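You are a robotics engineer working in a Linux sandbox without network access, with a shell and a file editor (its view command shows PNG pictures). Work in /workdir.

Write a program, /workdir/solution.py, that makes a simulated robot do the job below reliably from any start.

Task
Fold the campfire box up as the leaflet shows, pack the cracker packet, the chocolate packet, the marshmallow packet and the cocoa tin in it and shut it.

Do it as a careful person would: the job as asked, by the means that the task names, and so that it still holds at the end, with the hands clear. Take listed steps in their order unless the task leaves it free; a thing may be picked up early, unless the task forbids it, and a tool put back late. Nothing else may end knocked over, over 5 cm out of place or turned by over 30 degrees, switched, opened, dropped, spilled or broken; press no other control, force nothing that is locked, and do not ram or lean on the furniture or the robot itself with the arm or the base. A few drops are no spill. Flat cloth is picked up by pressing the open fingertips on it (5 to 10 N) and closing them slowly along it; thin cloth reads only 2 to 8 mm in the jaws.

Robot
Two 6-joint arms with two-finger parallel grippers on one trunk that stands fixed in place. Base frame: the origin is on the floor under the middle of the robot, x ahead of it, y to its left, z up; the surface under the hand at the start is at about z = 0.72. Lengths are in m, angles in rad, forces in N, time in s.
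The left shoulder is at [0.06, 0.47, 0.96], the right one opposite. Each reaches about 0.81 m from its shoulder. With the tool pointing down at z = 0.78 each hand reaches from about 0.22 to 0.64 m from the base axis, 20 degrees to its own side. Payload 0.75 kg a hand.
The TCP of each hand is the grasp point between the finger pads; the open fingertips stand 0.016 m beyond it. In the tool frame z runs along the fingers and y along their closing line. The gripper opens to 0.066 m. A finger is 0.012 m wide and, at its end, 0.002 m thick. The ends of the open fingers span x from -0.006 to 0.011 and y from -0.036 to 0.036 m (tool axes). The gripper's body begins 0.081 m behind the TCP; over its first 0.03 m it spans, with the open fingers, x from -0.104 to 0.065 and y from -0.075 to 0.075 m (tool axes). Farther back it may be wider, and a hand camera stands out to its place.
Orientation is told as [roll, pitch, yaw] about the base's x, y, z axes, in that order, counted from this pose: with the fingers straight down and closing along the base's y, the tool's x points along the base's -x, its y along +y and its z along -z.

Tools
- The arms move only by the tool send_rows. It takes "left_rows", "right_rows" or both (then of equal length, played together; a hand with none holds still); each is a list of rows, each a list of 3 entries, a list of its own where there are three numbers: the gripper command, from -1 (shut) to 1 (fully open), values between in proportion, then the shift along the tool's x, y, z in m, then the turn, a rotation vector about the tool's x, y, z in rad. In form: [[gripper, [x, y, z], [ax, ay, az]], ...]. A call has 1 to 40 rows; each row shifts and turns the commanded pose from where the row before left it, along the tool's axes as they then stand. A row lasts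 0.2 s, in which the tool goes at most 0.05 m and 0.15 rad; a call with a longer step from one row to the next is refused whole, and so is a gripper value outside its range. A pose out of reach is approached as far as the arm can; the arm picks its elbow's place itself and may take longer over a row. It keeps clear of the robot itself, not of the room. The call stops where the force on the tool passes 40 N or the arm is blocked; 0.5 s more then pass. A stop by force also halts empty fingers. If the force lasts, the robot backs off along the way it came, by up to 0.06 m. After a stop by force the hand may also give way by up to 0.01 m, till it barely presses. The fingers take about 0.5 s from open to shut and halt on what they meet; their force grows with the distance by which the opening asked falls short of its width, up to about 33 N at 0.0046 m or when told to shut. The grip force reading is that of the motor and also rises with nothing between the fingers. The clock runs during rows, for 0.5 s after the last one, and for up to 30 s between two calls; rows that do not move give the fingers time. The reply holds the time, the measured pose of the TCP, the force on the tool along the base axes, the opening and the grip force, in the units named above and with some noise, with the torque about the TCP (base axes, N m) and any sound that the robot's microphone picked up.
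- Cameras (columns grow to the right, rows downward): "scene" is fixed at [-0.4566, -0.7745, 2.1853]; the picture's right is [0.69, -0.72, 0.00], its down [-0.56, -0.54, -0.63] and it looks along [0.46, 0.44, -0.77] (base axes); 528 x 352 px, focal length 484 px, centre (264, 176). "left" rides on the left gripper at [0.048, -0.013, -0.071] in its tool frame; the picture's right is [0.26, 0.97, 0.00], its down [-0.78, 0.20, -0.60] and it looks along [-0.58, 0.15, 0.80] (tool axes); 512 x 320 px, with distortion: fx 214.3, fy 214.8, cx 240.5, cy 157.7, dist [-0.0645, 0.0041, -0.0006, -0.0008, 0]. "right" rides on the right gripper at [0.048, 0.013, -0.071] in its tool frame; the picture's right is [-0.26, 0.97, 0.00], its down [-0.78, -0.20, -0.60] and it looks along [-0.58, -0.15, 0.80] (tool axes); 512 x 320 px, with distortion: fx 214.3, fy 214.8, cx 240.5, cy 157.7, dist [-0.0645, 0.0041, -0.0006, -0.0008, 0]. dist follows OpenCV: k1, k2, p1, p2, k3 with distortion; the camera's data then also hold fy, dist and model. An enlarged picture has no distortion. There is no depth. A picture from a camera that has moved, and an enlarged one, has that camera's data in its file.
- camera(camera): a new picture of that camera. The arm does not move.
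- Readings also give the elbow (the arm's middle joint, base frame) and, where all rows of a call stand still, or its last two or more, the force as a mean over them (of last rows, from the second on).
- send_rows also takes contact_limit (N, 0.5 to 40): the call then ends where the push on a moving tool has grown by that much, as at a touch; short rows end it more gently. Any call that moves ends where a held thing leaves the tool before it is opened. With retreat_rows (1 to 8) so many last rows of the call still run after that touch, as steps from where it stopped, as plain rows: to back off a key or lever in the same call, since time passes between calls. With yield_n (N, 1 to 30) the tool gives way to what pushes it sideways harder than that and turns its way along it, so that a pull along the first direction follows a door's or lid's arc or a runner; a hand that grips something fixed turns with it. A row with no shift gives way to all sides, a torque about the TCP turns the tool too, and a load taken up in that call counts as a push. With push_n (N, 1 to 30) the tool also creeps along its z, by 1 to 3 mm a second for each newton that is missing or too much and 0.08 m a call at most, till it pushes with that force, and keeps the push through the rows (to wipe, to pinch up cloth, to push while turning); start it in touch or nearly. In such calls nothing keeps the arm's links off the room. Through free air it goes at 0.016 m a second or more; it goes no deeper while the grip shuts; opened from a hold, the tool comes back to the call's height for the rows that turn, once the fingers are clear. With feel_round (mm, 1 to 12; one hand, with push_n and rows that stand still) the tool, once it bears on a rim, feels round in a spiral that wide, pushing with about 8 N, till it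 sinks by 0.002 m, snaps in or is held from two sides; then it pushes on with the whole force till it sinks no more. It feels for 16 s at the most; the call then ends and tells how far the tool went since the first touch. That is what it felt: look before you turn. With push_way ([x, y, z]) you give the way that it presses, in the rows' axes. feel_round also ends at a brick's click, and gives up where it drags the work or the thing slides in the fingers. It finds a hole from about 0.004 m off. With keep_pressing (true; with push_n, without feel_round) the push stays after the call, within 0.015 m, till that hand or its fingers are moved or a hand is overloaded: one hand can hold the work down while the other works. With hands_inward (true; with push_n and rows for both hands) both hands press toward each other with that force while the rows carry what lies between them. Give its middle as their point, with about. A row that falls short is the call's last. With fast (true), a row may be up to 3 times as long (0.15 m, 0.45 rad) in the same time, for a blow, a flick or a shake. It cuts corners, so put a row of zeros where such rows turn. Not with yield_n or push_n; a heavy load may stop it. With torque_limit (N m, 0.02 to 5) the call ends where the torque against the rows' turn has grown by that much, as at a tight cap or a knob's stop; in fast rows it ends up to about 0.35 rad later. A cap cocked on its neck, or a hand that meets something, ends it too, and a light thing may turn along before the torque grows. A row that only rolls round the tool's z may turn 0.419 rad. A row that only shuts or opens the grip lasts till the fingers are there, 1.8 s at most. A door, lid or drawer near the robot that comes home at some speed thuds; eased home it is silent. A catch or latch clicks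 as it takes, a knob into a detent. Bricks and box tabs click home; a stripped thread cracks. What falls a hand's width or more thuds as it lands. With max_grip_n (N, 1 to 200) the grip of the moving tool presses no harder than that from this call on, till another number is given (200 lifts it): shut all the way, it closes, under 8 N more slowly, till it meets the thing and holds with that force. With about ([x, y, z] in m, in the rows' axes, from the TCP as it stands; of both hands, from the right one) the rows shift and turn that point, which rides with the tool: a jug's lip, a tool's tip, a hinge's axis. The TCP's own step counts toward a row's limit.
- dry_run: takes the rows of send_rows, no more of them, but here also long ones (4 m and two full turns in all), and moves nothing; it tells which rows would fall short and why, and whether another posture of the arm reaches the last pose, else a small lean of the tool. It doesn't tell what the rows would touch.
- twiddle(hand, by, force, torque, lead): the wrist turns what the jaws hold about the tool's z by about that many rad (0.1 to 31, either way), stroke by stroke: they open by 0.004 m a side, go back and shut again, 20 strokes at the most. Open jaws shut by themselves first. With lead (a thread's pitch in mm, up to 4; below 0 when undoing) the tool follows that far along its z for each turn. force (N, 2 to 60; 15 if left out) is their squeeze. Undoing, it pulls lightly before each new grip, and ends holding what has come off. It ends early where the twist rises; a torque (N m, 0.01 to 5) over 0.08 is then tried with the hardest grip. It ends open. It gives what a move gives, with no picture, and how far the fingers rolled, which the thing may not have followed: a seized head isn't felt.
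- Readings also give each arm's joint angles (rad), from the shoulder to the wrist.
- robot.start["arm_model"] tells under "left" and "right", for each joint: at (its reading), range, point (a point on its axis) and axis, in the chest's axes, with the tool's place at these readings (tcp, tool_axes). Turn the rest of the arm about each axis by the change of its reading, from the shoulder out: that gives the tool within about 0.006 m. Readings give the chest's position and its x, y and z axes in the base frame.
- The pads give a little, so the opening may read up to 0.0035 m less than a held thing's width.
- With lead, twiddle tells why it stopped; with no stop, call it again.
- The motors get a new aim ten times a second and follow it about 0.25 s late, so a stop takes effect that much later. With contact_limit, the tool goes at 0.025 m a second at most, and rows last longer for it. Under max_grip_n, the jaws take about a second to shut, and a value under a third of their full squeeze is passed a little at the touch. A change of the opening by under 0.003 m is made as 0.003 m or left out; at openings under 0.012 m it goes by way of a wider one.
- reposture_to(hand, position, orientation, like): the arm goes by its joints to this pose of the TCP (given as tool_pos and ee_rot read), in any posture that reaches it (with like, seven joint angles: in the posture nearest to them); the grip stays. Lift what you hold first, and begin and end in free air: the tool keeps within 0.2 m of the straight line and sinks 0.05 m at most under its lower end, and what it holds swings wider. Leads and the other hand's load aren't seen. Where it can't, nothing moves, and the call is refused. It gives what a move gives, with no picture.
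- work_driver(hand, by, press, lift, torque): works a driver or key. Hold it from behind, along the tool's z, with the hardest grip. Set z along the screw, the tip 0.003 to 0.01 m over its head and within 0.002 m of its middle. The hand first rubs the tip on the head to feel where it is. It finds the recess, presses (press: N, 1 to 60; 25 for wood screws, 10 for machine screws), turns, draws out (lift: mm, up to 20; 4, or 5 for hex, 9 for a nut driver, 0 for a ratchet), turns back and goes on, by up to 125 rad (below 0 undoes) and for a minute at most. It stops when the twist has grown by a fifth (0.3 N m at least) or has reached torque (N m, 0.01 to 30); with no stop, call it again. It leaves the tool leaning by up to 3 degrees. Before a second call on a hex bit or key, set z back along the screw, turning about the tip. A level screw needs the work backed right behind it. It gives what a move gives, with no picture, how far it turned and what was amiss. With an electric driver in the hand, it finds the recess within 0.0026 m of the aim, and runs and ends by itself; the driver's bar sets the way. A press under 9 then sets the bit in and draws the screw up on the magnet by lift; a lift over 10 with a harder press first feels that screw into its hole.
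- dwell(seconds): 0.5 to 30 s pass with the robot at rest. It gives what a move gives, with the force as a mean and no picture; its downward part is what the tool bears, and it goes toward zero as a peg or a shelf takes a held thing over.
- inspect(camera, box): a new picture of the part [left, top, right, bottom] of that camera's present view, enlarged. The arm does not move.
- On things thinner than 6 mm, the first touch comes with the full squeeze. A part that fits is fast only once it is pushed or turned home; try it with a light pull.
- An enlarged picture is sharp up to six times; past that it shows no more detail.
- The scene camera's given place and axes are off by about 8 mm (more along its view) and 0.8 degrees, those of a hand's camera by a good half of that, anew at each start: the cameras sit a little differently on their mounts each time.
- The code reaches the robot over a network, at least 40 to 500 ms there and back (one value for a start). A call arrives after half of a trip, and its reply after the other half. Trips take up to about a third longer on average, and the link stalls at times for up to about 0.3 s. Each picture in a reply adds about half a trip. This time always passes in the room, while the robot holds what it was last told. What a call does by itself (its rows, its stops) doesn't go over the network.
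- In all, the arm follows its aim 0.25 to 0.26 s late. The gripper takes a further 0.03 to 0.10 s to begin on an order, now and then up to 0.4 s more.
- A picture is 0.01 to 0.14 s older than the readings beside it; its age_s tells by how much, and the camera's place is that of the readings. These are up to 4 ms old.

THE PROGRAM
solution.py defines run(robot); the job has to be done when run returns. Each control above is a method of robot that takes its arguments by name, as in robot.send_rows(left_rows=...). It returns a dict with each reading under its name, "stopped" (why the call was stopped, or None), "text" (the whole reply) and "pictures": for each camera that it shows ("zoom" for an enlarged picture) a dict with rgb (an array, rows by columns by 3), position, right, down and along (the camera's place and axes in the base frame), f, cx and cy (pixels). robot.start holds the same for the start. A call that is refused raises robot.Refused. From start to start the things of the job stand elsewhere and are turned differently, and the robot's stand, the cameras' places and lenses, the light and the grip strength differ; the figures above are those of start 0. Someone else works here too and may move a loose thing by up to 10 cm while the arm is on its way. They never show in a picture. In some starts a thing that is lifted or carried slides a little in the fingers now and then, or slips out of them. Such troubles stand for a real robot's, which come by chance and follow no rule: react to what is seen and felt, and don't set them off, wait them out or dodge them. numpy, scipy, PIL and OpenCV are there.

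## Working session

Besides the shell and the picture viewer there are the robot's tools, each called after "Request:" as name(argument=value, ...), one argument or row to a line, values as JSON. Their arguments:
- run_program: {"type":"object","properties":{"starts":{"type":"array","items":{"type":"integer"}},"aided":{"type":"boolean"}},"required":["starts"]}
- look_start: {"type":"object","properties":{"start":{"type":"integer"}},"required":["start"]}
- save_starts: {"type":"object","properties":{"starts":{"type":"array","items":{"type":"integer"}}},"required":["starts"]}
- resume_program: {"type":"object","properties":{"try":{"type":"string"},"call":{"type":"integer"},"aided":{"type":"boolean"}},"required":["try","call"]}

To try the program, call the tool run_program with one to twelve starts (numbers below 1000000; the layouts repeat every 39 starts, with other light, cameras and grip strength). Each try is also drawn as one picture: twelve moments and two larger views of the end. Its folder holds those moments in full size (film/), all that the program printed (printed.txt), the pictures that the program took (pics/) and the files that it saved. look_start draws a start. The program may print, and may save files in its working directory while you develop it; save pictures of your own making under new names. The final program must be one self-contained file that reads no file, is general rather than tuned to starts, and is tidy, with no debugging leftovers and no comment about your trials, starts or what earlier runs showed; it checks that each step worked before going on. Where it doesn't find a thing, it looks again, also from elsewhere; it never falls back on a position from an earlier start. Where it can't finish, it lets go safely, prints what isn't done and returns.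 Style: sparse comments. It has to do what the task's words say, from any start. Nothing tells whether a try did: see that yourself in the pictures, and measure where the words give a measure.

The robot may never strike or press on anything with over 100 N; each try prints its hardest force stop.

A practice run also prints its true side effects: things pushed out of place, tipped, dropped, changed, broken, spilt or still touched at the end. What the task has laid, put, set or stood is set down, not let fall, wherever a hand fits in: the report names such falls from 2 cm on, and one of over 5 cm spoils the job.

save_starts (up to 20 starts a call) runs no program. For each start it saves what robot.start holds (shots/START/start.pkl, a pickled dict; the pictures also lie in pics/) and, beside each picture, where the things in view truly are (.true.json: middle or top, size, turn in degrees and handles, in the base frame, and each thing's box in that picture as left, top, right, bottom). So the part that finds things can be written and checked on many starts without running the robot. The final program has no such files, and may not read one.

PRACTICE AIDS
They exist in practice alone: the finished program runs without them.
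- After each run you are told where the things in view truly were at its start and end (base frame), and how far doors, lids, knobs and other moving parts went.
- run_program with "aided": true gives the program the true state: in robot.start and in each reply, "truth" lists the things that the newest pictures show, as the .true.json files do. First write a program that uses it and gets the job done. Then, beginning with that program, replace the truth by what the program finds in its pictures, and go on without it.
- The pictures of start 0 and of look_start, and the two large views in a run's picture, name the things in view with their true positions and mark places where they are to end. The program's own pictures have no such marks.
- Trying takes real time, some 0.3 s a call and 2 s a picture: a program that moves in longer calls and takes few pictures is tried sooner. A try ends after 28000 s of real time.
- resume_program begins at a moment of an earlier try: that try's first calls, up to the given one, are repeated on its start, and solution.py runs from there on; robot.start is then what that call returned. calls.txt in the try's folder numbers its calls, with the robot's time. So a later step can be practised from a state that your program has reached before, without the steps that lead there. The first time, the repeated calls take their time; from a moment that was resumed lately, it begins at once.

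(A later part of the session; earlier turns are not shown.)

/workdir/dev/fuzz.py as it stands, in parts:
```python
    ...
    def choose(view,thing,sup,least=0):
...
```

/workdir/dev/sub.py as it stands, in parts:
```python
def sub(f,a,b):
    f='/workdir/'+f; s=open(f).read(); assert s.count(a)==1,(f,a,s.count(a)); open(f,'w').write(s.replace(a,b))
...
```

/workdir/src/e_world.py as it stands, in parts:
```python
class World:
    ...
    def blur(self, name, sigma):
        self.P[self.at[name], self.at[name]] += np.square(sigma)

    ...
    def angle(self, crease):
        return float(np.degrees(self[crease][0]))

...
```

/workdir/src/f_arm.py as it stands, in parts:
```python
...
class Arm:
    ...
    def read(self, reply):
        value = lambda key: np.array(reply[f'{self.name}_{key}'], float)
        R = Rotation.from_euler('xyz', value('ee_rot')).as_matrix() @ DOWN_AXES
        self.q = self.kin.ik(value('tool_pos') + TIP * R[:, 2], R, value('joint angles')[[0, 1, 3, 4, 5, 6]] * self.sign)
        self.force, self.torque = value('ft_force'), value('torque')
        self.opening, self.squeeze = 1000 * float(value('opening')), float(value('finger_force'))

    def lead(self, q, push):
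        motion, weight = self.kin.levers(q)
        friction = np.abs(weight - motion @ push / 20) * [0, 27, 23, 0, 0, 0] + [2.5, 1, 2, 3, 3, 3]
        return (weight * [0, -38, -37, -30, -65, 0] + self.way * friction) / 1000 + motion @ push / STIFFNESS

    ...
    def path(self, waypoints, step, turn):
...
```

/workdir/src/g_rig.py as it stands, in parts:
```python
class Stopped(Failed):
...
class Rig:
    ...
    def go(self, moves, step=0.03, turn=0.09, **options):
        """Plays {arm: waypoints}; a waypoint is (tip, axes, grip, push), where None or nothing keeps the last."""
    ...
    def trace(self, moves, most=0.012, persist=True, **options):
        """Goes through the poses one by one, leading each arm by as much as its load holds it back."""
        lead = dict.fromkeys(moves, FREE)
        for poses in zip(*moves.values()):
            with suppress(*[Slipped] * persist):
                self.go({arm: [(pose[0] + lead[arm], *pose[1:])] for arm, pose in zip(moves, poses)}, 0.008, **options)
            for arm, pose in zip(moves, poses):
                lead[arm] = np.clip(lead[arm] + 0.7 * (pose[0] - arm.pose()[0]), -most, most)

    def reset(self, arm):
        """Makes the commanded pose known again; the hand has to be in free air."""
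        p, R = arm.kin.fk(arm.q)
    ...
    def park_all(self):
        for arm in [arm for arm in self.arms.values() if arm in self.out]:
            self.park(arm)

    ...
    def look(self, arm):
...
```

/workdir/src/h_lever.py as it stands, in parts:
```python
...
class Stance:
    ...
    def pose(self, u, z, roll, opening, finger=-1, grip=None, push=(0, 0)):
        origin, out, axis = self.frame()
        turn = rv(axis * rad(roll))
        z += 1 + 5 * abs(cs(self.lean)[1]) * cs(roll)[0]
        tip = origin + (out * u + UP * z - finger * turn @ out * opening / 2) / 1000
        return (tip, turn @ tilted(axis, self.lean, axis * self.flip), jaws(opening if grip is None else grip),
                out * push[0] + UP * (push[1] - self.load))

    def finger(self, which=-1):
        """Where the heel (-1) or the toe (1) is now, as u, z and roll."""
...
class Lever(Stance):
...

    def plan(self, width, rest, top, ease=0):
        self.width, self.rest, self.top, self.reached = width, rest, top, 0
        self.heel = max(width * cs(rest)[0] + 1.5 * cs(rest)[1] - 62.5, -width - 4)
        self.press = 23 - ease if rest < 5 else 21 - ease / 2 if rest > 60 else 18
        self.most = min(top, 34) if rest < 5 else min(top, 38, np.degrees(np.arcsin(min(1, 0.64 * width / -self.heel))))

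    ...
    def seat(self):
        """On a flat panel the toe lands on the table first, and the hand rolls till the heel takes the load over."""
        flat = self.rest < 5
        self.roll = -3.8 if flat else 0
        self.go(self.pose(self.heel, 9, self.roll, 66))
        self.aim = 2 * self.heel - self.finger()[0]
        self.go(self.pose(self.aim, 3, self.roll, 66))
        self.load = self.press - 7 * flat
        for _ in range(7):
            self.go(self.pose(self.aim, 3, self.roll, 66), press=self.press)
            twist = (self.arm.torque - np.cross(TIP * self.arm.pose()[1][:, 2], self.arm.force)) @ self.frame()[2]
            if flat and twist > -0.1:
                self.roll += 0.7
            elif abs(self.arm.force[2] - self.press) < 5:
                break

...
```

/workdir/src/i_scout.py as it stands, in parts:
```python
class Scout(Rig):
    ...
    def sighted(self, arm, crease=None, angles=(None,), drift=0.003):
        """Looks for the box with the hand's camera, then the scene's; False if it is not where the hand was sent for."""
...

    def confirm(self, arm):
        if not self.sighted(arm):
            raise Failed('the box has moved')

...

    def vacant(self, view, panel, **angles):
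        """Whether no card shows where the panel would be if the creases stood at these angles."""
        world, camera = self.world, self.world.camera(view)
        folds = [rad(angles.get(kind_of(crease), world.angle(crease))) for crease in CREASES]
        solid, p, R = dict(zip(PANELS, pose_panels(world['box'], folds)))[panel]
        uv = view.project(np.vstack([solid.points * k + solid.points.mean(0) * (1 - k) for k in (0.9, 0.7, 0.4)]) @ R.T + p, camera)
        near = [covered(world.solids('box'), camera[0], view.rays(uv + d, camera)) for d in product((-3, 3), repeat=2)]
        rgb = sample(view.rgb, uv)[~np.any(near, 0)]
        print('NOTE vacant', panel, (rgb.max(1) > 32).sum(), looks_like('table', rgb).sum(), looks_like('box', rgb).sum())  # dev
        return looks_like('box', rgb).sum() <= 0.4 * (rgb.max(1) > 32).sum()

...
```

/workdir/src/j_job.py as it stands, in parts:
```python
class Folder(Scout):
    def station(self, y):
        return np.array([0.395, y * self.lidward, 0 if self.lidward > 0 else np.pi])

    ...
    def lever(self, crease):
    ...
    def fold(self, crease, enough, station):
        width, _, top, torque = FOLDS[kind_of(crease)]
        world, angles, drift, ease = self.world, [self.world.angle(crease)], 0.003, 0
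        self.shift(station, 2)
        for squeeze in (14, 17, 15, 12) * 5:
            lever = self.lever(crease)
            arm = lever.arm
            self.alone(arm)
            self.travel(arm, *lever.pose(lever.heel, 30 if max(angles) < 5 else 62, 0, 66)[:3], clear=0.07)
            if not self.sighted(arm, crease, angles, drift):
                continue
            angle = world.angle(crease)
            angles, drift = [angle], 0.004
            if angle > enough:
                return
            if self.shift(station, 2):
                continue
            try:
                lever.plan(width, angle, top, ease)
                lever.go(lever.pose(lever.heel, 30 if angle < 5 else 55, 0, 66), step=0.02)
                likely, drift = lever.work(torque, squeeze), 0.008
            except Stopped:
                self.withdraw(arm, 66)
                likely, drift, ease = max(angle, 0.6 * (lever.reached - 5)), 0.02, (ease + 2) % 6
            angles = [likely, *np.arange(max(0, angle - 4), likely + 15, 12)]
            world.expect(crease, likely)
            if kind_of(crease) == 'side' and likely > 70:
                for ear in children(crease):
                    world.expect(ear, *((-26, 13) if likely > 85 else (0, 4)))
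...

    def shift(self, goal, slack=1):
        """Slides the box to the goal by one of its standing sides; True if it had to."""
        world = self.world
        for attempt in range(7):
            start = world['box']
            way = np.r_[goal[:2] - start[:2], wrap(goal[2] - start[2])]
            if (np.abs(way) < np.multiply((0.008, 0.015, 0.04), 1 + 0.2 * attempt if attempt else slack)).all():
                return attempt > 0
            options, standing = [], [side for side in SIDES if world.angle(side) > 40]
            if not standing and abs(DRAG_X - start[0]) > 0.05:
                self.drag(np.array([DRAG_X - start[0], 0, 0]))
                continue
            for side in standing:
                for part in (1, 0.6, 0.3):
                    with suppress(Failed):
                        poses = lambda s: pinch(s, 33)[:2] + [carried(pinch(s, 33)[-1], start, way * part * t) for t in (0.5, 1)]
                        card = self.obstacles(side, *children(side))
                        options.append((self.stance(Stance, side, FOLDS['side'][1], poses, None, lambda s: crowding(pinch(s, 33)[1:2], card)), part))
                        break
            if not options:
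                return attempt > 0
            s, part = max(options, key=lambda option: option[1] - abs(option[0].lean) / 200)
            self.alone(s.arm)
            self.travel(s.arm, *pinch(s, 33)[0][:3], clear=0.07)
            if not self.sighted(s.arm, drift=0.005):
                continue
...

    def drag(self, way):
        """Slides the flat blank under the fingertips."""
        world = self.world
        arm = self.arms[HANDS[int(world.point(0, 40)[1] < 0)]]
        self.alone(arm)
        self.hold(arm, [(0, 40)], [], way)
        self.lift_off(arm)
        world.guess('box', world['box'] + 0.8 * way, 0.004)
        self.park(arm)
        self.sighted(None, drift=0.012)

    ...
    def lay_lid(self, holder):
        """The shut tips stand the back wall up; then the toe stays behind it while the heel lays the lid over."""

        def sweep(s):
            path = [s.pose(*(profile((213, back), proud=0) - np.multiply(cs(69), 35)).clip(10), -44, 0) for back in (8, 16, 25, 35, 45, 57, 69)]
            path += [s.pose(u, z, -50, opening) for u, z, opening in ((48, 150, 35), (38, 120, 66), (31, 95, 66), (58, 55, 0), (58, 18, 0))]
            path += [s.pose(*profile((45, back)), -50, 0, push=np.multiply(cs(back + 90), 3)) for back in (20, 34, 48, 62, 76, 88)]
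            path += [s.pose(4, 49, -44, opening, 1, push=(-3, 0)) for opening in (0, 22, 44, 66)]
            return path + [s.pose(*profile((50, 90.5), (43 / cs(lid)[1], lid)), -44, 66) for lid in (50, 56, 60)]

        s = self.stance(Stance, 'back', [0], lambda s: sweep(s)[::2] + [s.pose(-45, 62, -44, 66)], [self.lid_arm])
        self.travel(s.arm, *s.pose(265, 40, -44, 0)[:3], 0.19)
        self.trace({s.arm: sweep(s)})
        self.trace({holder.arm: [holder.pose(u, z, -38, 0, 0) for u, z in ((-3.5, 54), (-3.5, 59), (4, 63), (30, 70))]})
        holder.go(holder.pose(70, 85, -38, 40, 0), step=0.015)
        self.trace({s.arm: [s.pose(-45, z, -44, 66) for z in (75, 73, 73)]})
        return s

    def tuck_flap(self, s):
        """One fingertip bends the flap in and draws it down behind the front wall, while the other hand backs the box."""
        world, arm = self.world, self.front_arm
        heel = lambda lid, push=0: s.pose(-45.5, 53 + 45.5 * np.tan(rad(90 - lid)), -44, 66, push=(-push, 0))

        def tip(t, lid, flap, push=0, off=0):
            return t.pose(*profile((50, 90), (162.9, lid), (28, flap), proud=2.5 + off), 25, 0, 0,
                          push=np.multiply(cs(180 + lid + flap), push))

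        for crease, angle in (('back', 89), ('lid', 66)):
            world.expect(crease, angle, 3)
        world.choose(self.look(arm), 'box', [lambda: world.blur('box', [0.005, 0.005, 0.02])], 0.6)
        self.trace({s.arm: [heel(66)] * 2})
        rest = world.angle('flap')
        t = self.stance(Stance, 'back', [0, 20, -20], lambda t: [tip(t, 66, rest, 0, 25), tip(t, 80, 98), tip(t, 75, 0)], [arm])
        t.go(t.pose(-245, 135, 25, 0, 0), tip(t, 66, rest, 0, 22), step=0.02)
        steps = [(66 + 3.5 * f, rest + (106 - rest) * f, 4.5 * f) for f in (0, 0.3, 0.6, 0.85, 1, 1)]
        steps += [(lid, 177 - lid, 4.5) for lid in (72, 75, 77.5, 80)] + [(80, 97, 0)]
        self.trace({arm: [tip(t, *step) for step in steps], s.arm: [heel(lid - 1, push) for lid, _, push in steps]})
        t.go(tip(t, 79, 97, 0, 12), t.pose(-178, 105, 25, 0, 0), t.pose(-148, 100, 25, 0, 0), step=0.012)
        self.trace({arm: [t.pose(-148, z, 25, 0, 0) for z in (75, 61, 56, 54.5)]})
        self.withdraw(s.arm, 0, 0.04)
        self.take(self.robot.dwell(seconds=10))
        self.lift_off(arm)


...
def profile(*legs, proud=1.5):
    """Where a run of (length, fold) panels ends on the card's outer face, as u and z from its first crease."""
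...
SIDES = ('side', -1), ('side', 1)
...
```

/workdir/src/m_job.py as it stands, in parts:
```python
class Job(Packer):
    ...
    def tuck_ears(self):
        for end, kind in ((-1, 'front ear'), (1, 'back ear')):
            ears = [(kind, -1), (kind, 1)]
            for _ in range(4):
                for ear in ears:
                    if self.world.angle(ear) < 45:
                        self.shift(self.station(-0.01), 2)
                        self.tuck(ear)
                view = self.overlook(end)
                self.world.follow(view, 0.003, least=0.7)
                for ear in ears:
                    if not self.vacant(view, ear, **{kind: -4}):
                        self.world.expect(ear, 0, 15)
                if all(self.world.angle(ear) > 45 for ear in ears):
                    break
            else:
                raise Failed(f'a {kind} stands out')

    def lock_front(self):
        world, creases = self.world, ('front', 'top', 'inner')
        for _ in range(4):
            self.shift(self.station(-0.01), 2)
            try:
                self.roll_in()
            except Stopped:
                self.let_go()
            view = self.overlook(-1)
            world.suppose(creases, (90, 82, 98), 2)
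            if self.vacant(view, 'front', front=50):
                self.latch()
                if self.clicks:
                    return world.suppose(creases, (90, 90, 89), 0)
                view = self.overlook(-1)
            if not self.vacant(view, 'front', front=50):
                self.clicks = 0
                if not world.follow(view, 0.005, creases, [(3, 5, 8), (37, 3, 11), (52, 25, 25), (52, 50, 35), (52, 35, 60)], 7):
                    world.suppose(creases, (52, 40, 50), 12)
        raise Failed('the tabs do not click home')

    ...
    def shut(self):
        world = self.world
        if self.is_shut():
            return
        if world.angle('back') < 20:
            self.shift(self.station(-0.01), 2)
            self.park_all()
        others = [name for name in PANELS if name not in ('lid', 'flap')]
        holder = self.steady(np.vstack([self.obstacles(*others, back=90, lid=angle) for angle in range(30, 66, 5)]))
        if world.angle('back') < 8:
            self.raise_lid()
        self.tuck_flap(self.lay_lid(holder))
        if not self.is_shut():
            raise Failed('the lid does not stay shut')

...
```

```bash
cd /workdir; F='s/ e\[[^]]*\]//g; s/ (lbe|rbe|ls|rs|lfe|rfe|fw|iw|wt|front|top|inner|lf|llw|flap|lw)=[-0-9]+//g'; awk '/^#9(1[0-9]) /{p=1} p' runs/082_start12/out.txt | sed -E "$F" | cut -c1-150 | awk '/^#935/{p=1} /^#1012/{exit} p' | grep -v -E "^#[0-9]+ grip" | head -70
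```

```text
#935 1914 travel:fold l[96 236 29] F[2 -1 3] o66 b[9 -0 0]  
  VIEW 936 left BAD n39 0.78 | b[9 -0 0]
  VIEW 936 left BAD n37 0.76 | b[9 -0 0]
  VIEW 936 left BAD n36 0.73 | b[9 -0 0]
  VIEW 937 scene ok n85 1.00 rw=-2 | b[9 1 0]
#938 1915 fold l[97 237 29] F[5 -3 -0] o66 b[9 1 0]  
#939 1917 seat l A[-24.0 6.8 -3.5] B[42.0 2.7] o66.1 S0 F[-10 -4 2] T0.35 b[9 1 0]  
#940 1918 seat l A[-20.1 2.4 -3.4] B[45.6 -1.6] o65.8 S0 F[-10 -5 3] T0.38 b[9 1 0]  
#941 1919 seat l A[-19.4 1.7 -3.4] B[46.0 -2.2] o65.5 S0 F[-2 -0 20] T0.67 b[9 1 0]  
#942 1920 seat l A[-19.4 1.0 -2.8] B[46.0 -2.2] o65.5 S0 F[3 2 18] T0.33 b[9 1 0]  
#943 1921 seat l A[-19.3 0.5 -2.4] B[46.2 -2.3] o65.5 S0 F[1 1 22] T-0.02 b[9 1 0]  
#944 1922 seat l A[-19.1 0.5 -1.4] B[46.6 -1.2] o65.8 S0 F[7 4 22] T-1.12 b[9 1 0]  
#945 1923 move l A[-19.2 0.6 -1.2] B[46.3 -0.7] o65.5 S0 F[10 5 20] T-1.11 b[9 1 0]  
#947 1925 move l A[-19.2 0.5 -1.4] B[41.7 -1.0] o60.9 S10 F[4 1 22] T-0.82 b[9 1 0]  
#949 1933 move l A[-20.8 1.2 9.0] B[33.4 9.7] o54.9 S0 F[11 4 24] T-1.05 b[9 1 0]  
#951 1937 let_go l A[-25.7 1.5 9.8] B[38.8 12.7] o65.5 S0 F[-7 -4 15] T-0.17 b[6 2 1]  
#952 1939 let_go l A[-23.9 23.4 10.3] B[40.9 35.2] o65.8 S0 F[1 0 -6] T0.23 b[6 2 1]  
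#953 1942 travel:fold l[95 236 61] F[-2 2 3] o66 b[6 2 1]  
  VIEW 954 left ok n72 0.92 rw=3 | b[14 -1 1]
#955 1943 fold l[97 236 31] F[2 -1 2] o66 b[14 -1 1]  
#956 1944 seat l A[-22.6 7.6 -3.4] B[43.0 3.7] o65.8 S0 F[-8 -5 2] T0.28 b[14 -1 1]  
#957 1946 seat l A[-19.7 2.0 -3.4] B[46.0 -1.9] o65.8 S0 F[-9 -5 3] T0.29 b[14 -1 1]  
#958 1947 seat l A[-18.7 1.5 -3.2] B[46.7 -2.1] o65.5 S0 F[1 1 20] T0.62 b[14 -1 1]  
#959 1948 seat l A[-18.8 1.2 -2.9] B[46.6 -2.1] o65.5 S0 F[5 3 18] T0.28 b[14 -1 1]  
#960 1949 seat l A[-19.1 0.7 -2.1] B[46.3 -1.7] o65.5 S0 F[10 5 20] T-1.03 b[14 -1 1]  
#961 1950 move l A[-19.1 0.6 -1.6] B[46.0 -1.2] o65.1 S0 F[12 5 20] T-1.07 b[14 -1 1]  
#963 1952 move l A[-19.1 0.8 -1.8] B[42.0 -1.1] o61.2 S10 F[1 0 21] T-0.39 b[14 -1 1]  
#965 1960 move l A[-21.6 1.1 9.4] B[37.4 10.8] o59.8 S14 F[14 6 24] T-1.23 rlw=17 b[13 -1 1]  
#967 1967 move l A[-22.2 1.7 18.4] B[33.2 20.1] o58.4 S14 F[13 5 26] T-1.10 rlw=30 b[13 -1 1]  
#969 1974 move l A[-22.7 1.7 26.4] B[24.3 25.0] o52.5 S0 F[4 1 28] T-0.90 rlw=14 b[13 -1 1]  
#971 1979 let_go l A[-25.1 1.9 14.3] B[38.3 18.1] o65.5 S0 F[-5 -3 13] T-0.12 rlw=14 b[11 0 2]  
#972 1980 let_go l A[-24.0 23.4 14.1] B[40.1 39.5] o66.1 S0 F[-0 0 -6] T0.21 rlw=14 b[11 0 2]  
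#973 1983 travel:fold l[96 234 63] F[1 -2 3] o66 rlw=14 b[11 0 2]  
  VIEW 974 left ok n83 0.91 rw=22 | rlw=14 b[13 -2 2]
#975 1985 fold l[93 235 54] F[10 -5 -3] o66 rlw=14 b[13 -2 2]  
#976 1987 seat l A[-26.3 6.8 -0.1] B[39.5 6.6] o65.8 S0 F[0 1 3] T-0.15 rlw=7 b[13 -2 1]  
#977 1988 seat l A[-21.0 3.2 0.4] B[44.8 3.6] o65.8 S0 F[-7 -5 4] T0.34 rlw=7 b[13 -2 -0 t4]  
#978 1990 seat l A[-20.9 0.9 0.5] B[45.2 1.5] o66.1 S0 F[9 6 18] T-0.81 rlw=1 b[13 -2 -0]  
#979 1991 move l A[-20.8 1.0 0.5] B[44.7 1.6] o65.5 S0 F[11 5 16] T-0.67 rlw=1 b[13 -2 -0]  
#981 1993 move l A[-20.9 1.1 0.8] B[38.6 1.9] o59.5 S0 F[10 4 18] T-0.75 rlw=1 b[13 -2 -0]  
#983 1995 move l A[-20.6 0.9 0.5] B[30.8 1.3] o51.4 S0 F[10 4 17] T-0.67 rlw=1 b[13 -2 -0]  
#985 1997 move l A[-20.4 1.0 0.7] B[25.7 1.5] o46.2 S0 F[9 6 19] T-0.63 rlw=1 b[13 -2 -0]  
#987 2000 move l A[-21.0 1.4 10.0] B[17.2 8.1] o38.8 S0 F[7 3 20] T-0.66 rlw=7 b[13 -2 -0]  
#989 2002 move l A[-21.3 2.0 19.0] B[8.1 12.1] o31.1 S0 F[5 4 18] T-0.54 rlw=7 b[13 -2 -0]  
#990 2003 move l A[-21.1 1.7 18.2] B[9.1 11.6] o31.8 S0 F[-8 -3 21] T-0.19 rlw=7 b[13 -2 -0]  
#992 2006 move l A[-26.2 2.1 18.5] B[21.6 18.1] o50.4 S0 F[-2 -1 22] T-0.62 rlw=7 b[11 -2 1]  
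#994 2009 move l A[-26.8 2.1 27.0] B[18.1 25.0] o50.4 S0 F[-4 -0 23] T-0.79 rlw=7 b[11 -2 1]  
#996 2012 move l A[-26.0 1.7 37.5] B[10.1 29.4] o45.5 S0 F[-8 -4 24] T-0.74 rlw=7 b[12 -3 1]  
#998 2014 move l A[-26.0 1.8 38.2] B[9.4 29.6] o45.1 S0 F[-4 -2 21] T-0.63 rlw=7 b[12 -3 1]  
#1000 2016 move l A[-25.1 1.8 37.9] B[3.0 23.8] o35.7 S0 F[-2 -0 17] T-0.48 rlw=7 b[13 -3 1]  
#1002 2018 move l A[-24.5 1.7 38.2] B[-0.6 20.5] o30.4 S0 F[1 0 18] T-0.44 rlw=7 b[13 -3 -0]  
#1004 2020 move l A[-23.4 1.6 38.2] B[-8.0 13.8] o19.6 S0 F[4 1 15] T-0.30 rlw=7 b[13 -2 -0]  
#1007 2046 let_go l A[-24.7 1.8 14.2] B[38.8 17.9] o65.5 S0 F[-2 -2 12] T-0.10 rlw=7 b[11 -1 1]  
#1008 2048 let_go l A[-23.7 24.0 13.9] B[40.5 39.9] o66.1 S0 F[0 0 -6] T0.21 rlw=7 b[11 -1 1]  
#1009 2050 travel:fold l[72 234 62] F[2 -1 2] o66 rlw=7 b[11 -1 1]  
  VIEW 1010 left ok n74 0.89 rw=17 | rlw=7 b[13 -2 1]
#1011 2053 fold l[96 236 56] F[-7 5 1] o66 rlw=7 b[13 -2 1]  
```

```bash
cd /workdir; ls runs/082_start12/ov | tr '\n' ' ' | cut -c1-1500; python - <<'E'
import cv2,numpy as np
ims=[cv2.imread('/workdir/runs/082_start12/ov/%s_box.png'%n) for n in ('936','974','1010','1045')]
print([None if i is None else i.shape for i in ims])
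ims=[cv2.resize(i,(800,500)) for i in ims if i is not None]
while len(ims)<4: ims.append(ims[0]*0)
cv2.imwrite('/tmp/a.png',np.vstack([np.hstack(ims[:2]),np.hstack(ims[2:])]))
E
```

```text
007_box.png 008_box.png 011_box.png 013_box.png 015_box.png 017_box.png 019_box.png 021_cocoa.png 021_marshmallow.png 024_box.png 026.pkl 026_box.png 028_box.png 030_box.png 032_box.png 036_box.png 037_chocolate.png 037_cracker.png 039_cracker.png 041_cracker.png 055_cracker.png 058_chocolate.png 060_chocolate.png 074_chocolate.png 077_box.png 099_box.png 1010_box.png 1045_box.png 1065_box.png 1101.pkl 1101_box.png 1132_box.png 1168_box.png 1203_box.png 1238_box.png 123_box.png 1262_box.png 1264_box.png 1269_box.png 1271_box.png 128_box.png 1304_box.png 130_box.png 1322_box.png 1353_box.png 1355_box.png 1360_box.png 1362_box.png 1398_box.png 1418_box.png 1447_box.png 1449_box.png 1454_box.png 1458_box.png 1460_box.png 1462_box.png 1464_box.png 1493_box.png 150_box.png 1515_box.png 1517_box.png 1522_box.png 1524_box.png 152_box.png 1547_box.png 1576_box.png 1578_box.png 1583_box.png 1586_cracker.png 1588_cracker.png 1596.pkl 1596_box.png 1597_box.png 1609_box.png 1610_cracker.png 1613_cocoa.png 1615_cocoa.png 1623_box.png 1635_box.png 1636.pkl 1636_cocoa.png 1636_cracker.png 1639_chocolate.png 1641_chocolate.png 1649_box.png 1661_box.png 1662.pkl 1662_chocolate.png 1662_cocoa.png 1662_cracker.png 1665_marshmallow.png 1667_marshmallow.png 1675_box.png 1687_box.png 1688_chocolate.png 1688_cocoa.png 1688_cracker.png 1688_marshmallow.png 168_box.png 1691_marshmallow.png 1693_marshmallow.png 1701.pkl 1701_box.png 1702_box.png 170_box.png 1714.pkl 1714_box.png 1715_box.png 1716.pkl 
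[(360, 572, 3), (360, 572, 3), (360, 572, 3), (360, 572, 3)]
```

View /tmp/a.png

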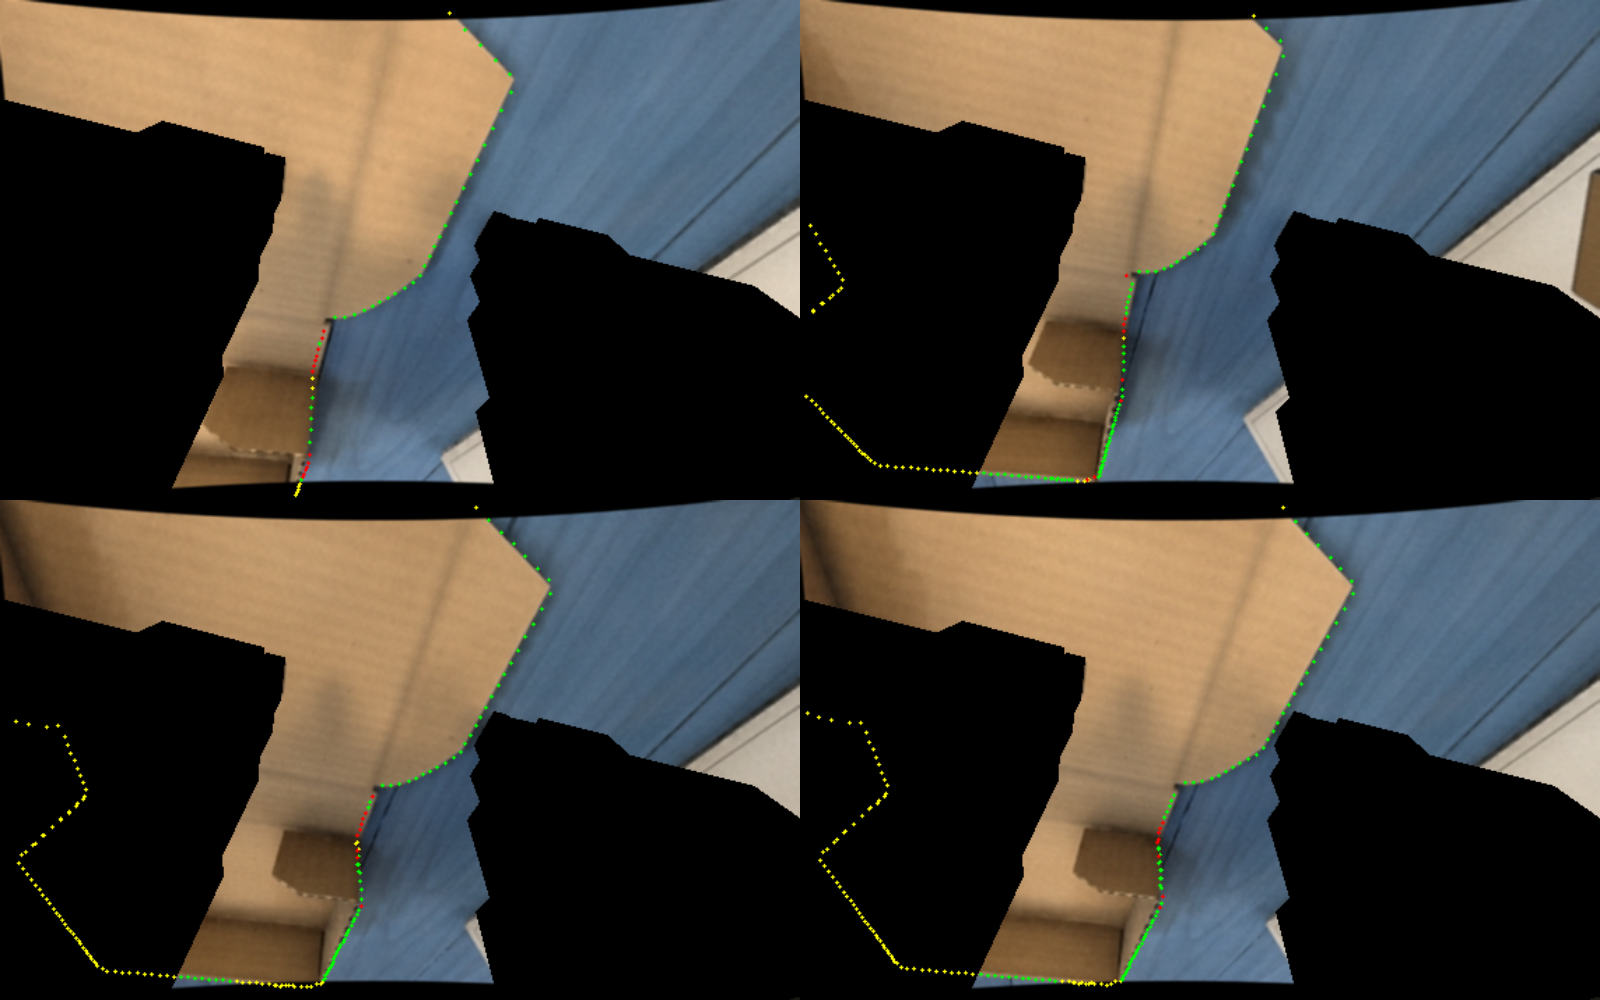

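```bash
cd /workdir; F='s/ e\[[^]]*\]//g; s/ (lbe|rbe|lfe|rfe|fw|iw|wt|front|top|inner|lf|llw|flap|lw)=[-0-9]+//g'; sed -E "$F" runs/082_start12/out.txt | awk '/^#129 /{p=1} /^#149/{exit} p' | cut -c1-230; echo; grep -n "trouble" runs/082_start15/out.txt | head -3; n=$(grep -n -m1 trouble runs/082_start15/out.txt | cut -d: -f1); sed -n "$((n-42)),${n}p" runs/082_start15/out.txt | sed -E "$F" | cut -c1-200
```

```text
#129 287 travel:fold l[109 58 61] F[1 -1 2] o66 rs=33 b[6 -0 0]  
  VIEW 130 left ok n69 1.00 rs=31 | rs=33 b[7 -3 1]
#131 288 fold l[108 57 55] F[1 -2 2] o66 rs=33 b[7 -3 1]  
#132 290 seat l A[-18.0 6.2 -0.2] B[48.1 6.0] o66.1 S0 F[-6 -8 3] T-0.02 rs=33 b[7 -3 1]  
#133 291 seat l A[-17.1 1.8 0.1] B[48.7 1.9] o65.8 S0 F[-6 -7 6] T0.15 rs=33 b[7 -3 1]  
#134 293 seat l A[-16.9 1.5 0.1] B[48.9 1.6] o65.8 S0 F[1 1 22] T-0.85 rs=33 b[7 -3 1]  
#135 294 move l A[-16.9 1.5 0.1] B[48.9 1.6] o65.8 S0 F[4 2 19] T-0.67 rs=33 b[7 -3 1]  
#136 grip A[-16.7 1.5] B[41.0 1.2] o57.7 S2 Fz18 rs=33 b[7 -3 1]  
#137 296 move l A[-16.8 1.5 0.2] B[40.6 1.7] o57.4 S1 F[7 7 16] T-0.84 rs=34 b[7 -3 1]  
#138 grip A[-16.8 1.3] B[39.5 1.4] o56.3 S6 Fz17 rs=36 b[7 -3 1]  
#139 303 move l A[-16.8 1.3 0.0] B[39.5 1.3] o56.3 S6 F[-2 -6 19] T-0.32 rs=36 b[7 -3 1]  
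#140 grip A[-16.7 1.3] B[39.3 1.3] o56.0 S6 Fz20 rs=36 b[7 -3 1]  
#141 311 move l A[-16.7 1.3 -0.1] B[38.2 1.2] o54.9 S6 F[5 3 18] T-0.52 rs=38 b[7 -3 1]  
#142 grip A[-16.7 1.4] B[38.2 1.3] o54.9 S6 Fz17 rs=38 b[7 -3 1]  
#143 313 move l A[-17.0 1.7 9.5] B[33.2 10.1] o50.8 S6 F[3 4 18] T-0.74 rs=54 b[7 -3 1]  
#144 314 move l A[-16.8 1.9 9.5] B[32.9 10.2] o50.4 S5 F[4 6 17] T-0.71 rs=54 b[7 -3 1]  
#145 grip A[-15.9 2.3] B[35.8 11.2] o52.5 S0 Fz1 rs=48 b[6 -3 1] ERR out of reach ["left hand out of reach, approached as far as the arm can: row 1 (row 1: the arm can't take that pose from this"]
#146 318 withdraw l[85 64 40] F[6 -8 -4] o66 rs=33 b[-8 1 1]  
#147 319 travel:fold l[85 63 61] F[1 -1 -5] o66 rs=33 b[-8 1 1]  

412:NOTE trouble raise_sides Failed('no pose within reach')
1410:NOTE trouble shut Failed('the lid does not stay shut')
1483:NOTE trouble shut Failed('the lid does not stay shut')
#355 698 shift r A[97.9 33.0 -0.1] B[97.9 33.0] o0.0 S16 F[-2 1 2] T0.21 ls=36 b[46 13 3]  
#356 698 unpinch r A[0.5 33.0 -0.0] B[0.5 33.0] o0.0 S16 F[4 -4 3] T-0.02 ls=36 b[135 64 17]  
#357 701 unpinch r A[-15.7 74.9 -0.3] B[41.7 74.6] o57.4 S0 F[-1 0 -4] T-0.07 ls=36 b[135 64 17]  
  VIEW 358 right BAD n5 0.05 ls=43 | ls=36 b[135 64 17]
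  VIEW 358 right BAD n13 0.14 ls=43 | ls=36 b[135 64 17]
  VIEW 358 right ok n75 0.97 ls=42 | ls=36 b[11 6 2]
#359 705 travel:shift r A[-18.3 75.6 -0.0] B[39.1 75.6] o57.4 S0 F[9 -5 1] T-0.38 ls=36 b[11 6 2]  
  VIEW 360 right ok n93 0.96 ls=42 | ls=36 b[8 6 1]
#361 708 shift r A[-9.8 34.0 0.0] B[6.4 34.0] o16.2 S0 F[10 -6 2] T-0.33 ls=36 b[8 6 1]  
#362 712 shift r A[135.4 33.1 -0.0] B[136.3 33.1] o0.9 S0 F[-2 1 2] T0.17 ls=36 b[8 6 1]  
#363 712 unpinch r A[-0.1 32.6 -0.0] B[0.8 32.6] o0.9 S0 F[-1 3 2] T0.14 ls=36 b[135 65 17]  
#364 715 unpinch r A[-15.7 75.8 -0.1] B[42.4 75.7] o58.1 S0 F[-1 -0 -4] T-0.07 ls=36 b[135 65 17]  
  VIEW 365 right BAD n5 0.06 ls=42 | ls=36 b[135 65 17]
  VIEW 365 right BAD n15 0.17 ls=42 | ls=36 b[135 65 17]
  VIEW 365 right ok n77 0.97 ls=42 | ls=36 b[11 6 2]
#366 719 travel:shift r A[-17.5 76.6 -0.0] B[40.6 76.6] o58.1 S0 F[9 -5 1] T-0.33 ls=36 b[11 6 2]  
  VIEW 367 right ok n95 0.99 ls=42 | ls=36 b[8 7 1]
#368 722 shift r A[-8.8 34.7 0.0] B[6.7 34.7] o15.5 S0 F[10 -7 2] T-0.34 ls=36 b[8 7 1]  
#369 726 shift r A[135.5 33.3 -0.0] B[135.5 33.3] o0.0 S21 F[0 0 2] T0.08 ls=36 b[8 7 1]  
#370 727 unpinch r A[-1.0 32.0 0.2] B[-1.0 32.0] o0.0 S21 F[-3 3 -0] T0.15 ls=36 b[134 66 17]  
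#371 729 unpinch r A[-15.4 75.2 -0.1] B[42.0 75.1] o57.4 S0 F[-1 -0 -5] T-0.04 ls=36 b[134 66 17]  
  VIEW 372 right BAD n9 0.10 ls=42 | ls=36 b[134 66 17]
  VIEW 372 right BAD n15 0.16 ls=42 | ls=36 b[134 66 17]
  VIEW 372 right ok n74 1.00 ls=41 | ls=36 b[11 5 1]
#373 733 travel:shift r A[-16.8 76.4 -0.2] B[40.6 76.3] o57.4 S0 F[9 -6 1] T-0.29 ls=36 b[11 5 1]  
  VIEW 374 right ok n95 0.99 ls=41 | ls=36 b[8 7 1]
#375 736 shift r A[-9.3 34.3 0.0] B[6.7 34.3] o16.0 S0 F[10 -6 2] T-0.34 ls=36 b[8 7 1]  
#376 740 shift r A[134.8 33.7 -0.0] B[134.8 33.7] o0.0 S11 F[0 0 2] T0.04 ls=36 b[8 7 1]  
#377 741 unpinch r A[-0.5 32.9 0.1] B[-0.5 32.9] o0.0 S11 F[4 -4 2] T-0.16 ls=36 b[134 66 17]  
#378 743 unpinch r A[-16.8 76.5 -0.1] B[41.3 76.4] o58.1 S0 F[-0 0 -5] T-0.07 ls=36 b[134 66 17]  
  VIEW 379 right BAD n7 0.08 ls=41 | ls=36 b[134 66 17]
  VIEW 379 right BAD n18 0.20 ls=41 | ls=36 b[134 66 17]
  VIEW 379 right ok n78 1.00 ls=41 | ls=36 b[11 6 2]
#380 747 travel:shift r A[-17.0 76.6 -0.0] B[41.1 76.6] o58.1 S0 F[9 -6 1] T-0.34 ls=36 b[11 6 2]  
  VIEW 381 right ok n95 0.99 ls=41 | ls=36 b[9 7 1]
#382 750 shift r A[-9.4 34.1 0.1] B[7.5 34.1] o16.9 S0 F[10 -5 1] T-0.32 ls=36 b[10 7 1]  
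#383 754 shift r A[135.1 33.0 0.1] B[135.1 33.0] o0.0 S16 F[-1 0 1] T-0.05 ls=36 b[10 7 1]  
#384 755 unpinch r A[-1.3 32.2 0.2] B[-1.3 32.2] o0.0 S16 F[-4 6 -2] T0.17 ls=36 b[135 67 17]  
#385 757 unpinch r A[-16.6 76.4 -0.1] B[41.2 76.3] o57.8 S0 F[-1 1 -5] T-0.08 ls=36 b[135 67 17]  
  VIEW 386 right BAD n7 0.08 ls=41 | ls=36 b[135 67 17]
  VIEW 386 right BAD n15 0.16 ls=41 | ls=36 b[135 67 17]
  VIEW 386 right ok n77 1.00 ls=41 | ls=36 b[11 5 2]
NOTE trouble raise_sides Failed('no pose within reach')
```

```bash
cd /workdir; python - <<'E'
import re,glob,numpy as np
for d in sorted(glob.glob('runs/08[12]_*')):
    t=open(d+'/out.txt').read()
    if 'travel:lay_lid' not in t: continue
    t=t[t.index('travel:lay_lid'):].split('\n')
    out=[]
    for l in t[1:30]:
        m=re.search(r' trace . A\[.*?F\[(\S+) (\S+) (\S+)\]',l)
        if m: out.append(np.linalg.norm([float(x) for x in m.groups()]))
        elif 'travel' not in l: break
    print(d[5:],' '.join('%2.0f'%x for x in out))
E
grep -n "persist" src/*.py
```

```text
081_start3  7  7  9  6  6  6  4  7  8 13  9  9 14 25 38  6
081_start5  6  8  8  6  6  5  5  8  6  7  9  9  9  8 11  7  5
081_start6  6  5  5  5  6  6  6  7  6  6 10  9  9  9  8 11  7
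081_start7  5  9  8  5  6  6  5  8  7  7  8  8 10 10  9  5  5
082_start1  7  8  8  5  5  5  5  4  3  8  2  8  7  9  6  6  4  6  5 12 18 26 28 28 27
082_start12  6  8  9  5  6  5  5  4  3  8  4  6  8  7  6  6  7  9  7 14 20  3
082_start14  5  8  9  5  5  6  5  3  6  7  3  7  7  9  6  2  6  7  8 12 19 19 25 25 26
082_start15  6  8  8  6  5  5  4  3  5  8  5  6  7  9  6  6  6  5  6 13  5  3  2  3  7
082_start16  6  9  8  5  5  4  6  2  4  8  2  6  7  6  6  7  7  9  7 11 20  1
082_start18  6  8  9  6  6  5  6  2  4  9  2  8  7 10  6  6  7  9  6 11  6  5  5  3  3
082_start19  5  6  6  6  5  4  5  2  4  6  2  5  6  6  6  6  7  5  2 11 18 15 23 25 25
082_start20  5  7  8  5  4  4  4  3  5  7  3  7  6  6  6  6  4  9  2 13  5  3  1  7  8
082_start27  7  7  8  5  6  5  5  3  4  8  3  8  8  9  7  6  7 10  5 12 19 11  9  6  2
082_start3  6  9  9  6  5  5  5  3  4  8  7  6  7  9  5  7  4  3  3  8  6  5  6  5  5
082_start38  6  9  8  6  5  5  4  2  3  9  3  6  7  8  6  5  4  9  7 13 18 16 24 26 27
082_start9  5  9  7  5  6  5  4  4  6  7  2  6  8  7  6  7  4  9  3 12 20  3
src/g_rig.py:74:    def trace(self, moves, most=0.012, persist=True, **options):
src/g_rig.py:78:            with suppress(*[Slipped] * persist):
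```

```bash
cd /workdir; cp -r src /tmp/src_bak_82; cat dev/sub.py; grep -n "trace(" src/k_pack.py; python - <<'E'
import sys; sys.path.insert(0,'dev')
from sub import *
sub('src/j_job.py',"""            path += [s.pose(4, 49, -44, opening, 1, push=(-3, 0)) for opening in (0, 22, 44, 66)]
            return path + [s.pose(*profile((50, 90.5), (43 / cs(lid)[1], lid)), -44, 66) for lid in (50, 56, 60)]
""","""            path += [s.pose(10, 75, -44, 30), s.pose(5, 104, -44, 66)]
            return path + [s.pose(*profile((50, 90.5), (min(56, 43 / cs(lid)[1]), lid)), -44, 66) for lid in (6, 15, 25, 35, 43, 50, 56, 60)]
""")
sub('src/j_job.py','''"""The shut tips stand the back wall up; then the toe stays behind it while the heel lays the lid over."""''','''"""The shut tips crease the back wall upright; then the heel lays the lid over, till the toe backs the wall."""''')
sub('src/j_job.py',"self.trace({s.arm: sweep(s)})","self.trace({s.arm: sweep(s)}, limit=17)")
sub('src/j_job.py',"        world.choose(self.look(arm), 'box', [lambda: world.blur('box', [0.005, 0.005, 0.02])], 0.6)\n","        self.confirm(arm, 0.005)\n")
sub('src/i_scout.py',"""    def confirm(self, arm):
        if not self.sighted(arm):""","""    def confirm(self, arm, drift=0.003):
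        if not self.sighted(arm, drift=drift):""")
sub('src/g_rig.py',"def trace(self, moves, most=0.012, persist=True, **options):","def trace(self, moves, most=0.012, persist=True, limit=np.inf, **options):")
sub('src/g_rig.py',"""                lead[arm] = np.clip(lead[arm] + 0.7 * (pose[0] - arm.pose()[0]), -most, most)
""","""                lead[arm] = np.clip(lead[arm] + 0.7 * (pose[0] - arm.pose()[0]), -most, most)
                if np.linalg.norm(arm.force) > limit:
                    raise Stopped('something is in the way')
""")
sub('src/m_job.py',"""        if world.angle('back') < 20:
            self.shift(self.station(-0.01), 2)
            self.park_all()
""","""        self.shift(self.station(-0.01), 2)
        self.park_all()
""")
sub('src/i_scout.py',"def vacant(self, view, panel, **angles):","def vacant(self, view, panel, most, **angles):")
sub('src/i_scout.py','''"""Whether no card shows where''','''"""Whether at most this share of card shows where''')
sub('src/i_scout.py',"<= 0.4 * (rgb","<= most * (rgb")
sub('src/m_job.py',"self.vacant(view, ear, **{kind: -4})","self.vacant(view, ear, 0.4, **{kind: -4})")
t=open('src/m_job.py').read().replace("self.vacant(view, 'front', front=50)","self.vacant(view, 'front', 0.65, front=50)"); open('src/m_job.py','w').write(t)
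# shift
sub('src/j_job.py',"""            options, standing = [], [side for side in SIDES if world.angle(side) > 40]
""","""            options, standing = [], [side for side in SIDES if world.angle(side) > 45]
            arms, z = [self.front_arm] * (world.angle('back') > 20), 33 if min(map(world.angle, standing), default=0) > 60 else 26
""")
t=open('src/j_job.py').read()
a=t.index("    def shift("); b=t.index("    def drag(")
t=t[:a]+t[a:b].replace("(s, 33)","(s, z)").replace("poses, None, lambda s","poses, arms, lambda s")+t[b:]
open('src/j_job.py','w').write(t)
# lever margin
sub('src/h_lever.py',"def plan(self, width, rest, top, ease=0):","def plan(self, width, rest, top, ease=0, spare=0):")
sub('src/h_lever.py',"self.heel = max(width * cs(rest)[0] + 1.5 * cs(rest)[1] - 62.5, -width - 4)","self.heel = np.clip(width * cs(rest)[0] + 1.5 * cs(rest)[1] - 62.5 + spare + 2 * (width < 45), -width - 4, -8)")
sub('src/h_lever.py',"""        self.go(self.pose(self.heel, 9, self.roll, 66))
        self.aim = 2 * self.heel - self.finger()[0]
        self.go(self.pose(self.aim, 3, self.roll, 66))
""","""        self.aim = self.heel
        for z in [self.width * cs(self.rest)[1] + 10] * (5 <= self.rest < 50) + [9]:
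            self.go(self.pose(self.aim, z, self.roll, 66))
            self.aim += self.heel - self.finger()[0]
        self.go(self.pose(self.aim, 3, self.roll, 66))
""")
sub('src/j_job.py',"        world, angles, drift, ease = self.world, [self.world.angle(crease)], 0.003, 0\n","        world, angles, drift, ease, spare, before = self.world, [self.world.angle(crease)], 0.003, 0, 0, -np.inf\n")
sub('src/j_job.py',"""            try:
                lever.plan(width, angle, top, ease)
""","""            spare, before = (spare + 2) % 6 if angle < min(before + 2, 45) else spare, angle
            try:
                lever.plan(width, angle, top, ease, spare)
""")
E
sed -n '/def shift/,/def drag/p' src/j_job.py; python dev/build.py dev; cat solution.py; python dev/fuzz.py "[0,3]" 0.03 2>&1 | tail -20
```

```text
def sub(f,a,b):
    f='/workdir/'+f; s=open(f).read(); assert s.count(a)==1,(f,a,s.count(a)); open(f,'w').write(s.replace(a,b))
def between(f,a,b,new):
    f='/workdir/'+f; s=open(f).read(); i=s.index(a); k=s.index(b,i+1) if b else len(s); open(f,'w').write(s[:i]+new+s[k:])
90:                self.trace({arm: [over(by) for by in (0.025, 0.017, 0.009, 0)]})
101:        self.trace({arm: [(p + UP * by, R, None) for by in (0.01, 0.025, 0.06)]})
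121:            self.trace({arm: [placed(hold, place, floor + height) for place, height in way + [(goal, 0)]]}, 0.005, False)
    def shift(self, goal, slack=1):
        """Slides the box to the goal by one of its standing sides; True if it had to."""
        world = self.world
        for attempt in range(7):
            start = world['box']
            way = np.r_[goal[:2] - start[:2], wrap(goal[2] - start[2])]
            if (np.abs(way) < np.multiply((0.008, 0.015, 0.04), 1 + 0.2 * attempt if attempt else slack)).all():
                return attempt > 0
            options, standing = [], [side for side in SIDES if world.angle(side) > 45]
            arms, z = [self.front_arm] * (world.angle('back') > 20), 33 if min(map(world.angle, standing), default=0) > 60 else 26
            if not standing and abs(DRAG_X - start[0]) > 0.05:
                self.drag(np.array([DRAG_X - start[0], 0, 0]))
                continue
            for side in standing:
                for part in (1, 0.6, 0.3):
                    with suppress(Failed):
                        poses = lambda s: pinch(s, z)[:2] + [carried(pinch(s, z)[-1], start, way * part * t) for t in (0.5, 1)]
                        card = self.obstacles(side, *children(side))
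                        options.append((self.stance(Stance, side, FOLDS['side'][1], poses, arms, lambda s: crowding(pinch(s, z)[1:2], card)), part))
                        break
            if not options:
                return attempt > 0
            s, part = max(options, key=lambda option: option[1] - abs(option[0].lean) / 200)
            self.alone(s.arm)
            self.travel(s.arm, *pinch(s, z)[0][:3], clear=0.07)
            if not self.sighted(s.arm, drift=0.005):
                continue
            start, way, held = world['box'], way * part + start - world['box'], pinch(s, z)[-1]
            with suppress(Stopped):
                s.go(*pinch(s, z), step=0.012, max_grip_n=20)
                s.go(*[carried(raised(held, 0.002), start, way * t) for t in np.linspace(0, 1, 6)], carried(held, start, way), step=0.012)
            p, R = s.arm.pose()
            world.guess('box', start + np.r_[(p - carried(held, start, way)[0])[:2], 0] + way, 0.003)
            self.unpinch(s, z)
            self.sighted(s.arm, drift=0.008)
        return True

    def drag(self, way):
import sys,os; sys.path.insert(0,'/workdir/dev')
import H
from H import *
def run(robot):
    resumed=robot.start['clock']>1
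    j=start(robot,None if resumed else None); guard(lambda:job(j,list(STEPS.values())[0*resumed:8]))
def job(j,steps):
    for step in steps:
        trouble=j.attempt(step)
        if trouble: print('NOTE GAVE UP',step.__name__,trouble); return
        checkpoint(step.__name__); print('NOTE real',time.strftime('%H:%M:%S'),'clock',round(j.reply['clock']))
NOTE trouble crease_lid Slipped('x')
NOTE trouble fill Stopped('x')
0/0  766 calls
NOTE trouble raise_sides Stopped('x')
NOTE trouble tuck_ears Slipped('x')
NOTE trouble lock_front Stopped('x')
3/3  853 calls
```

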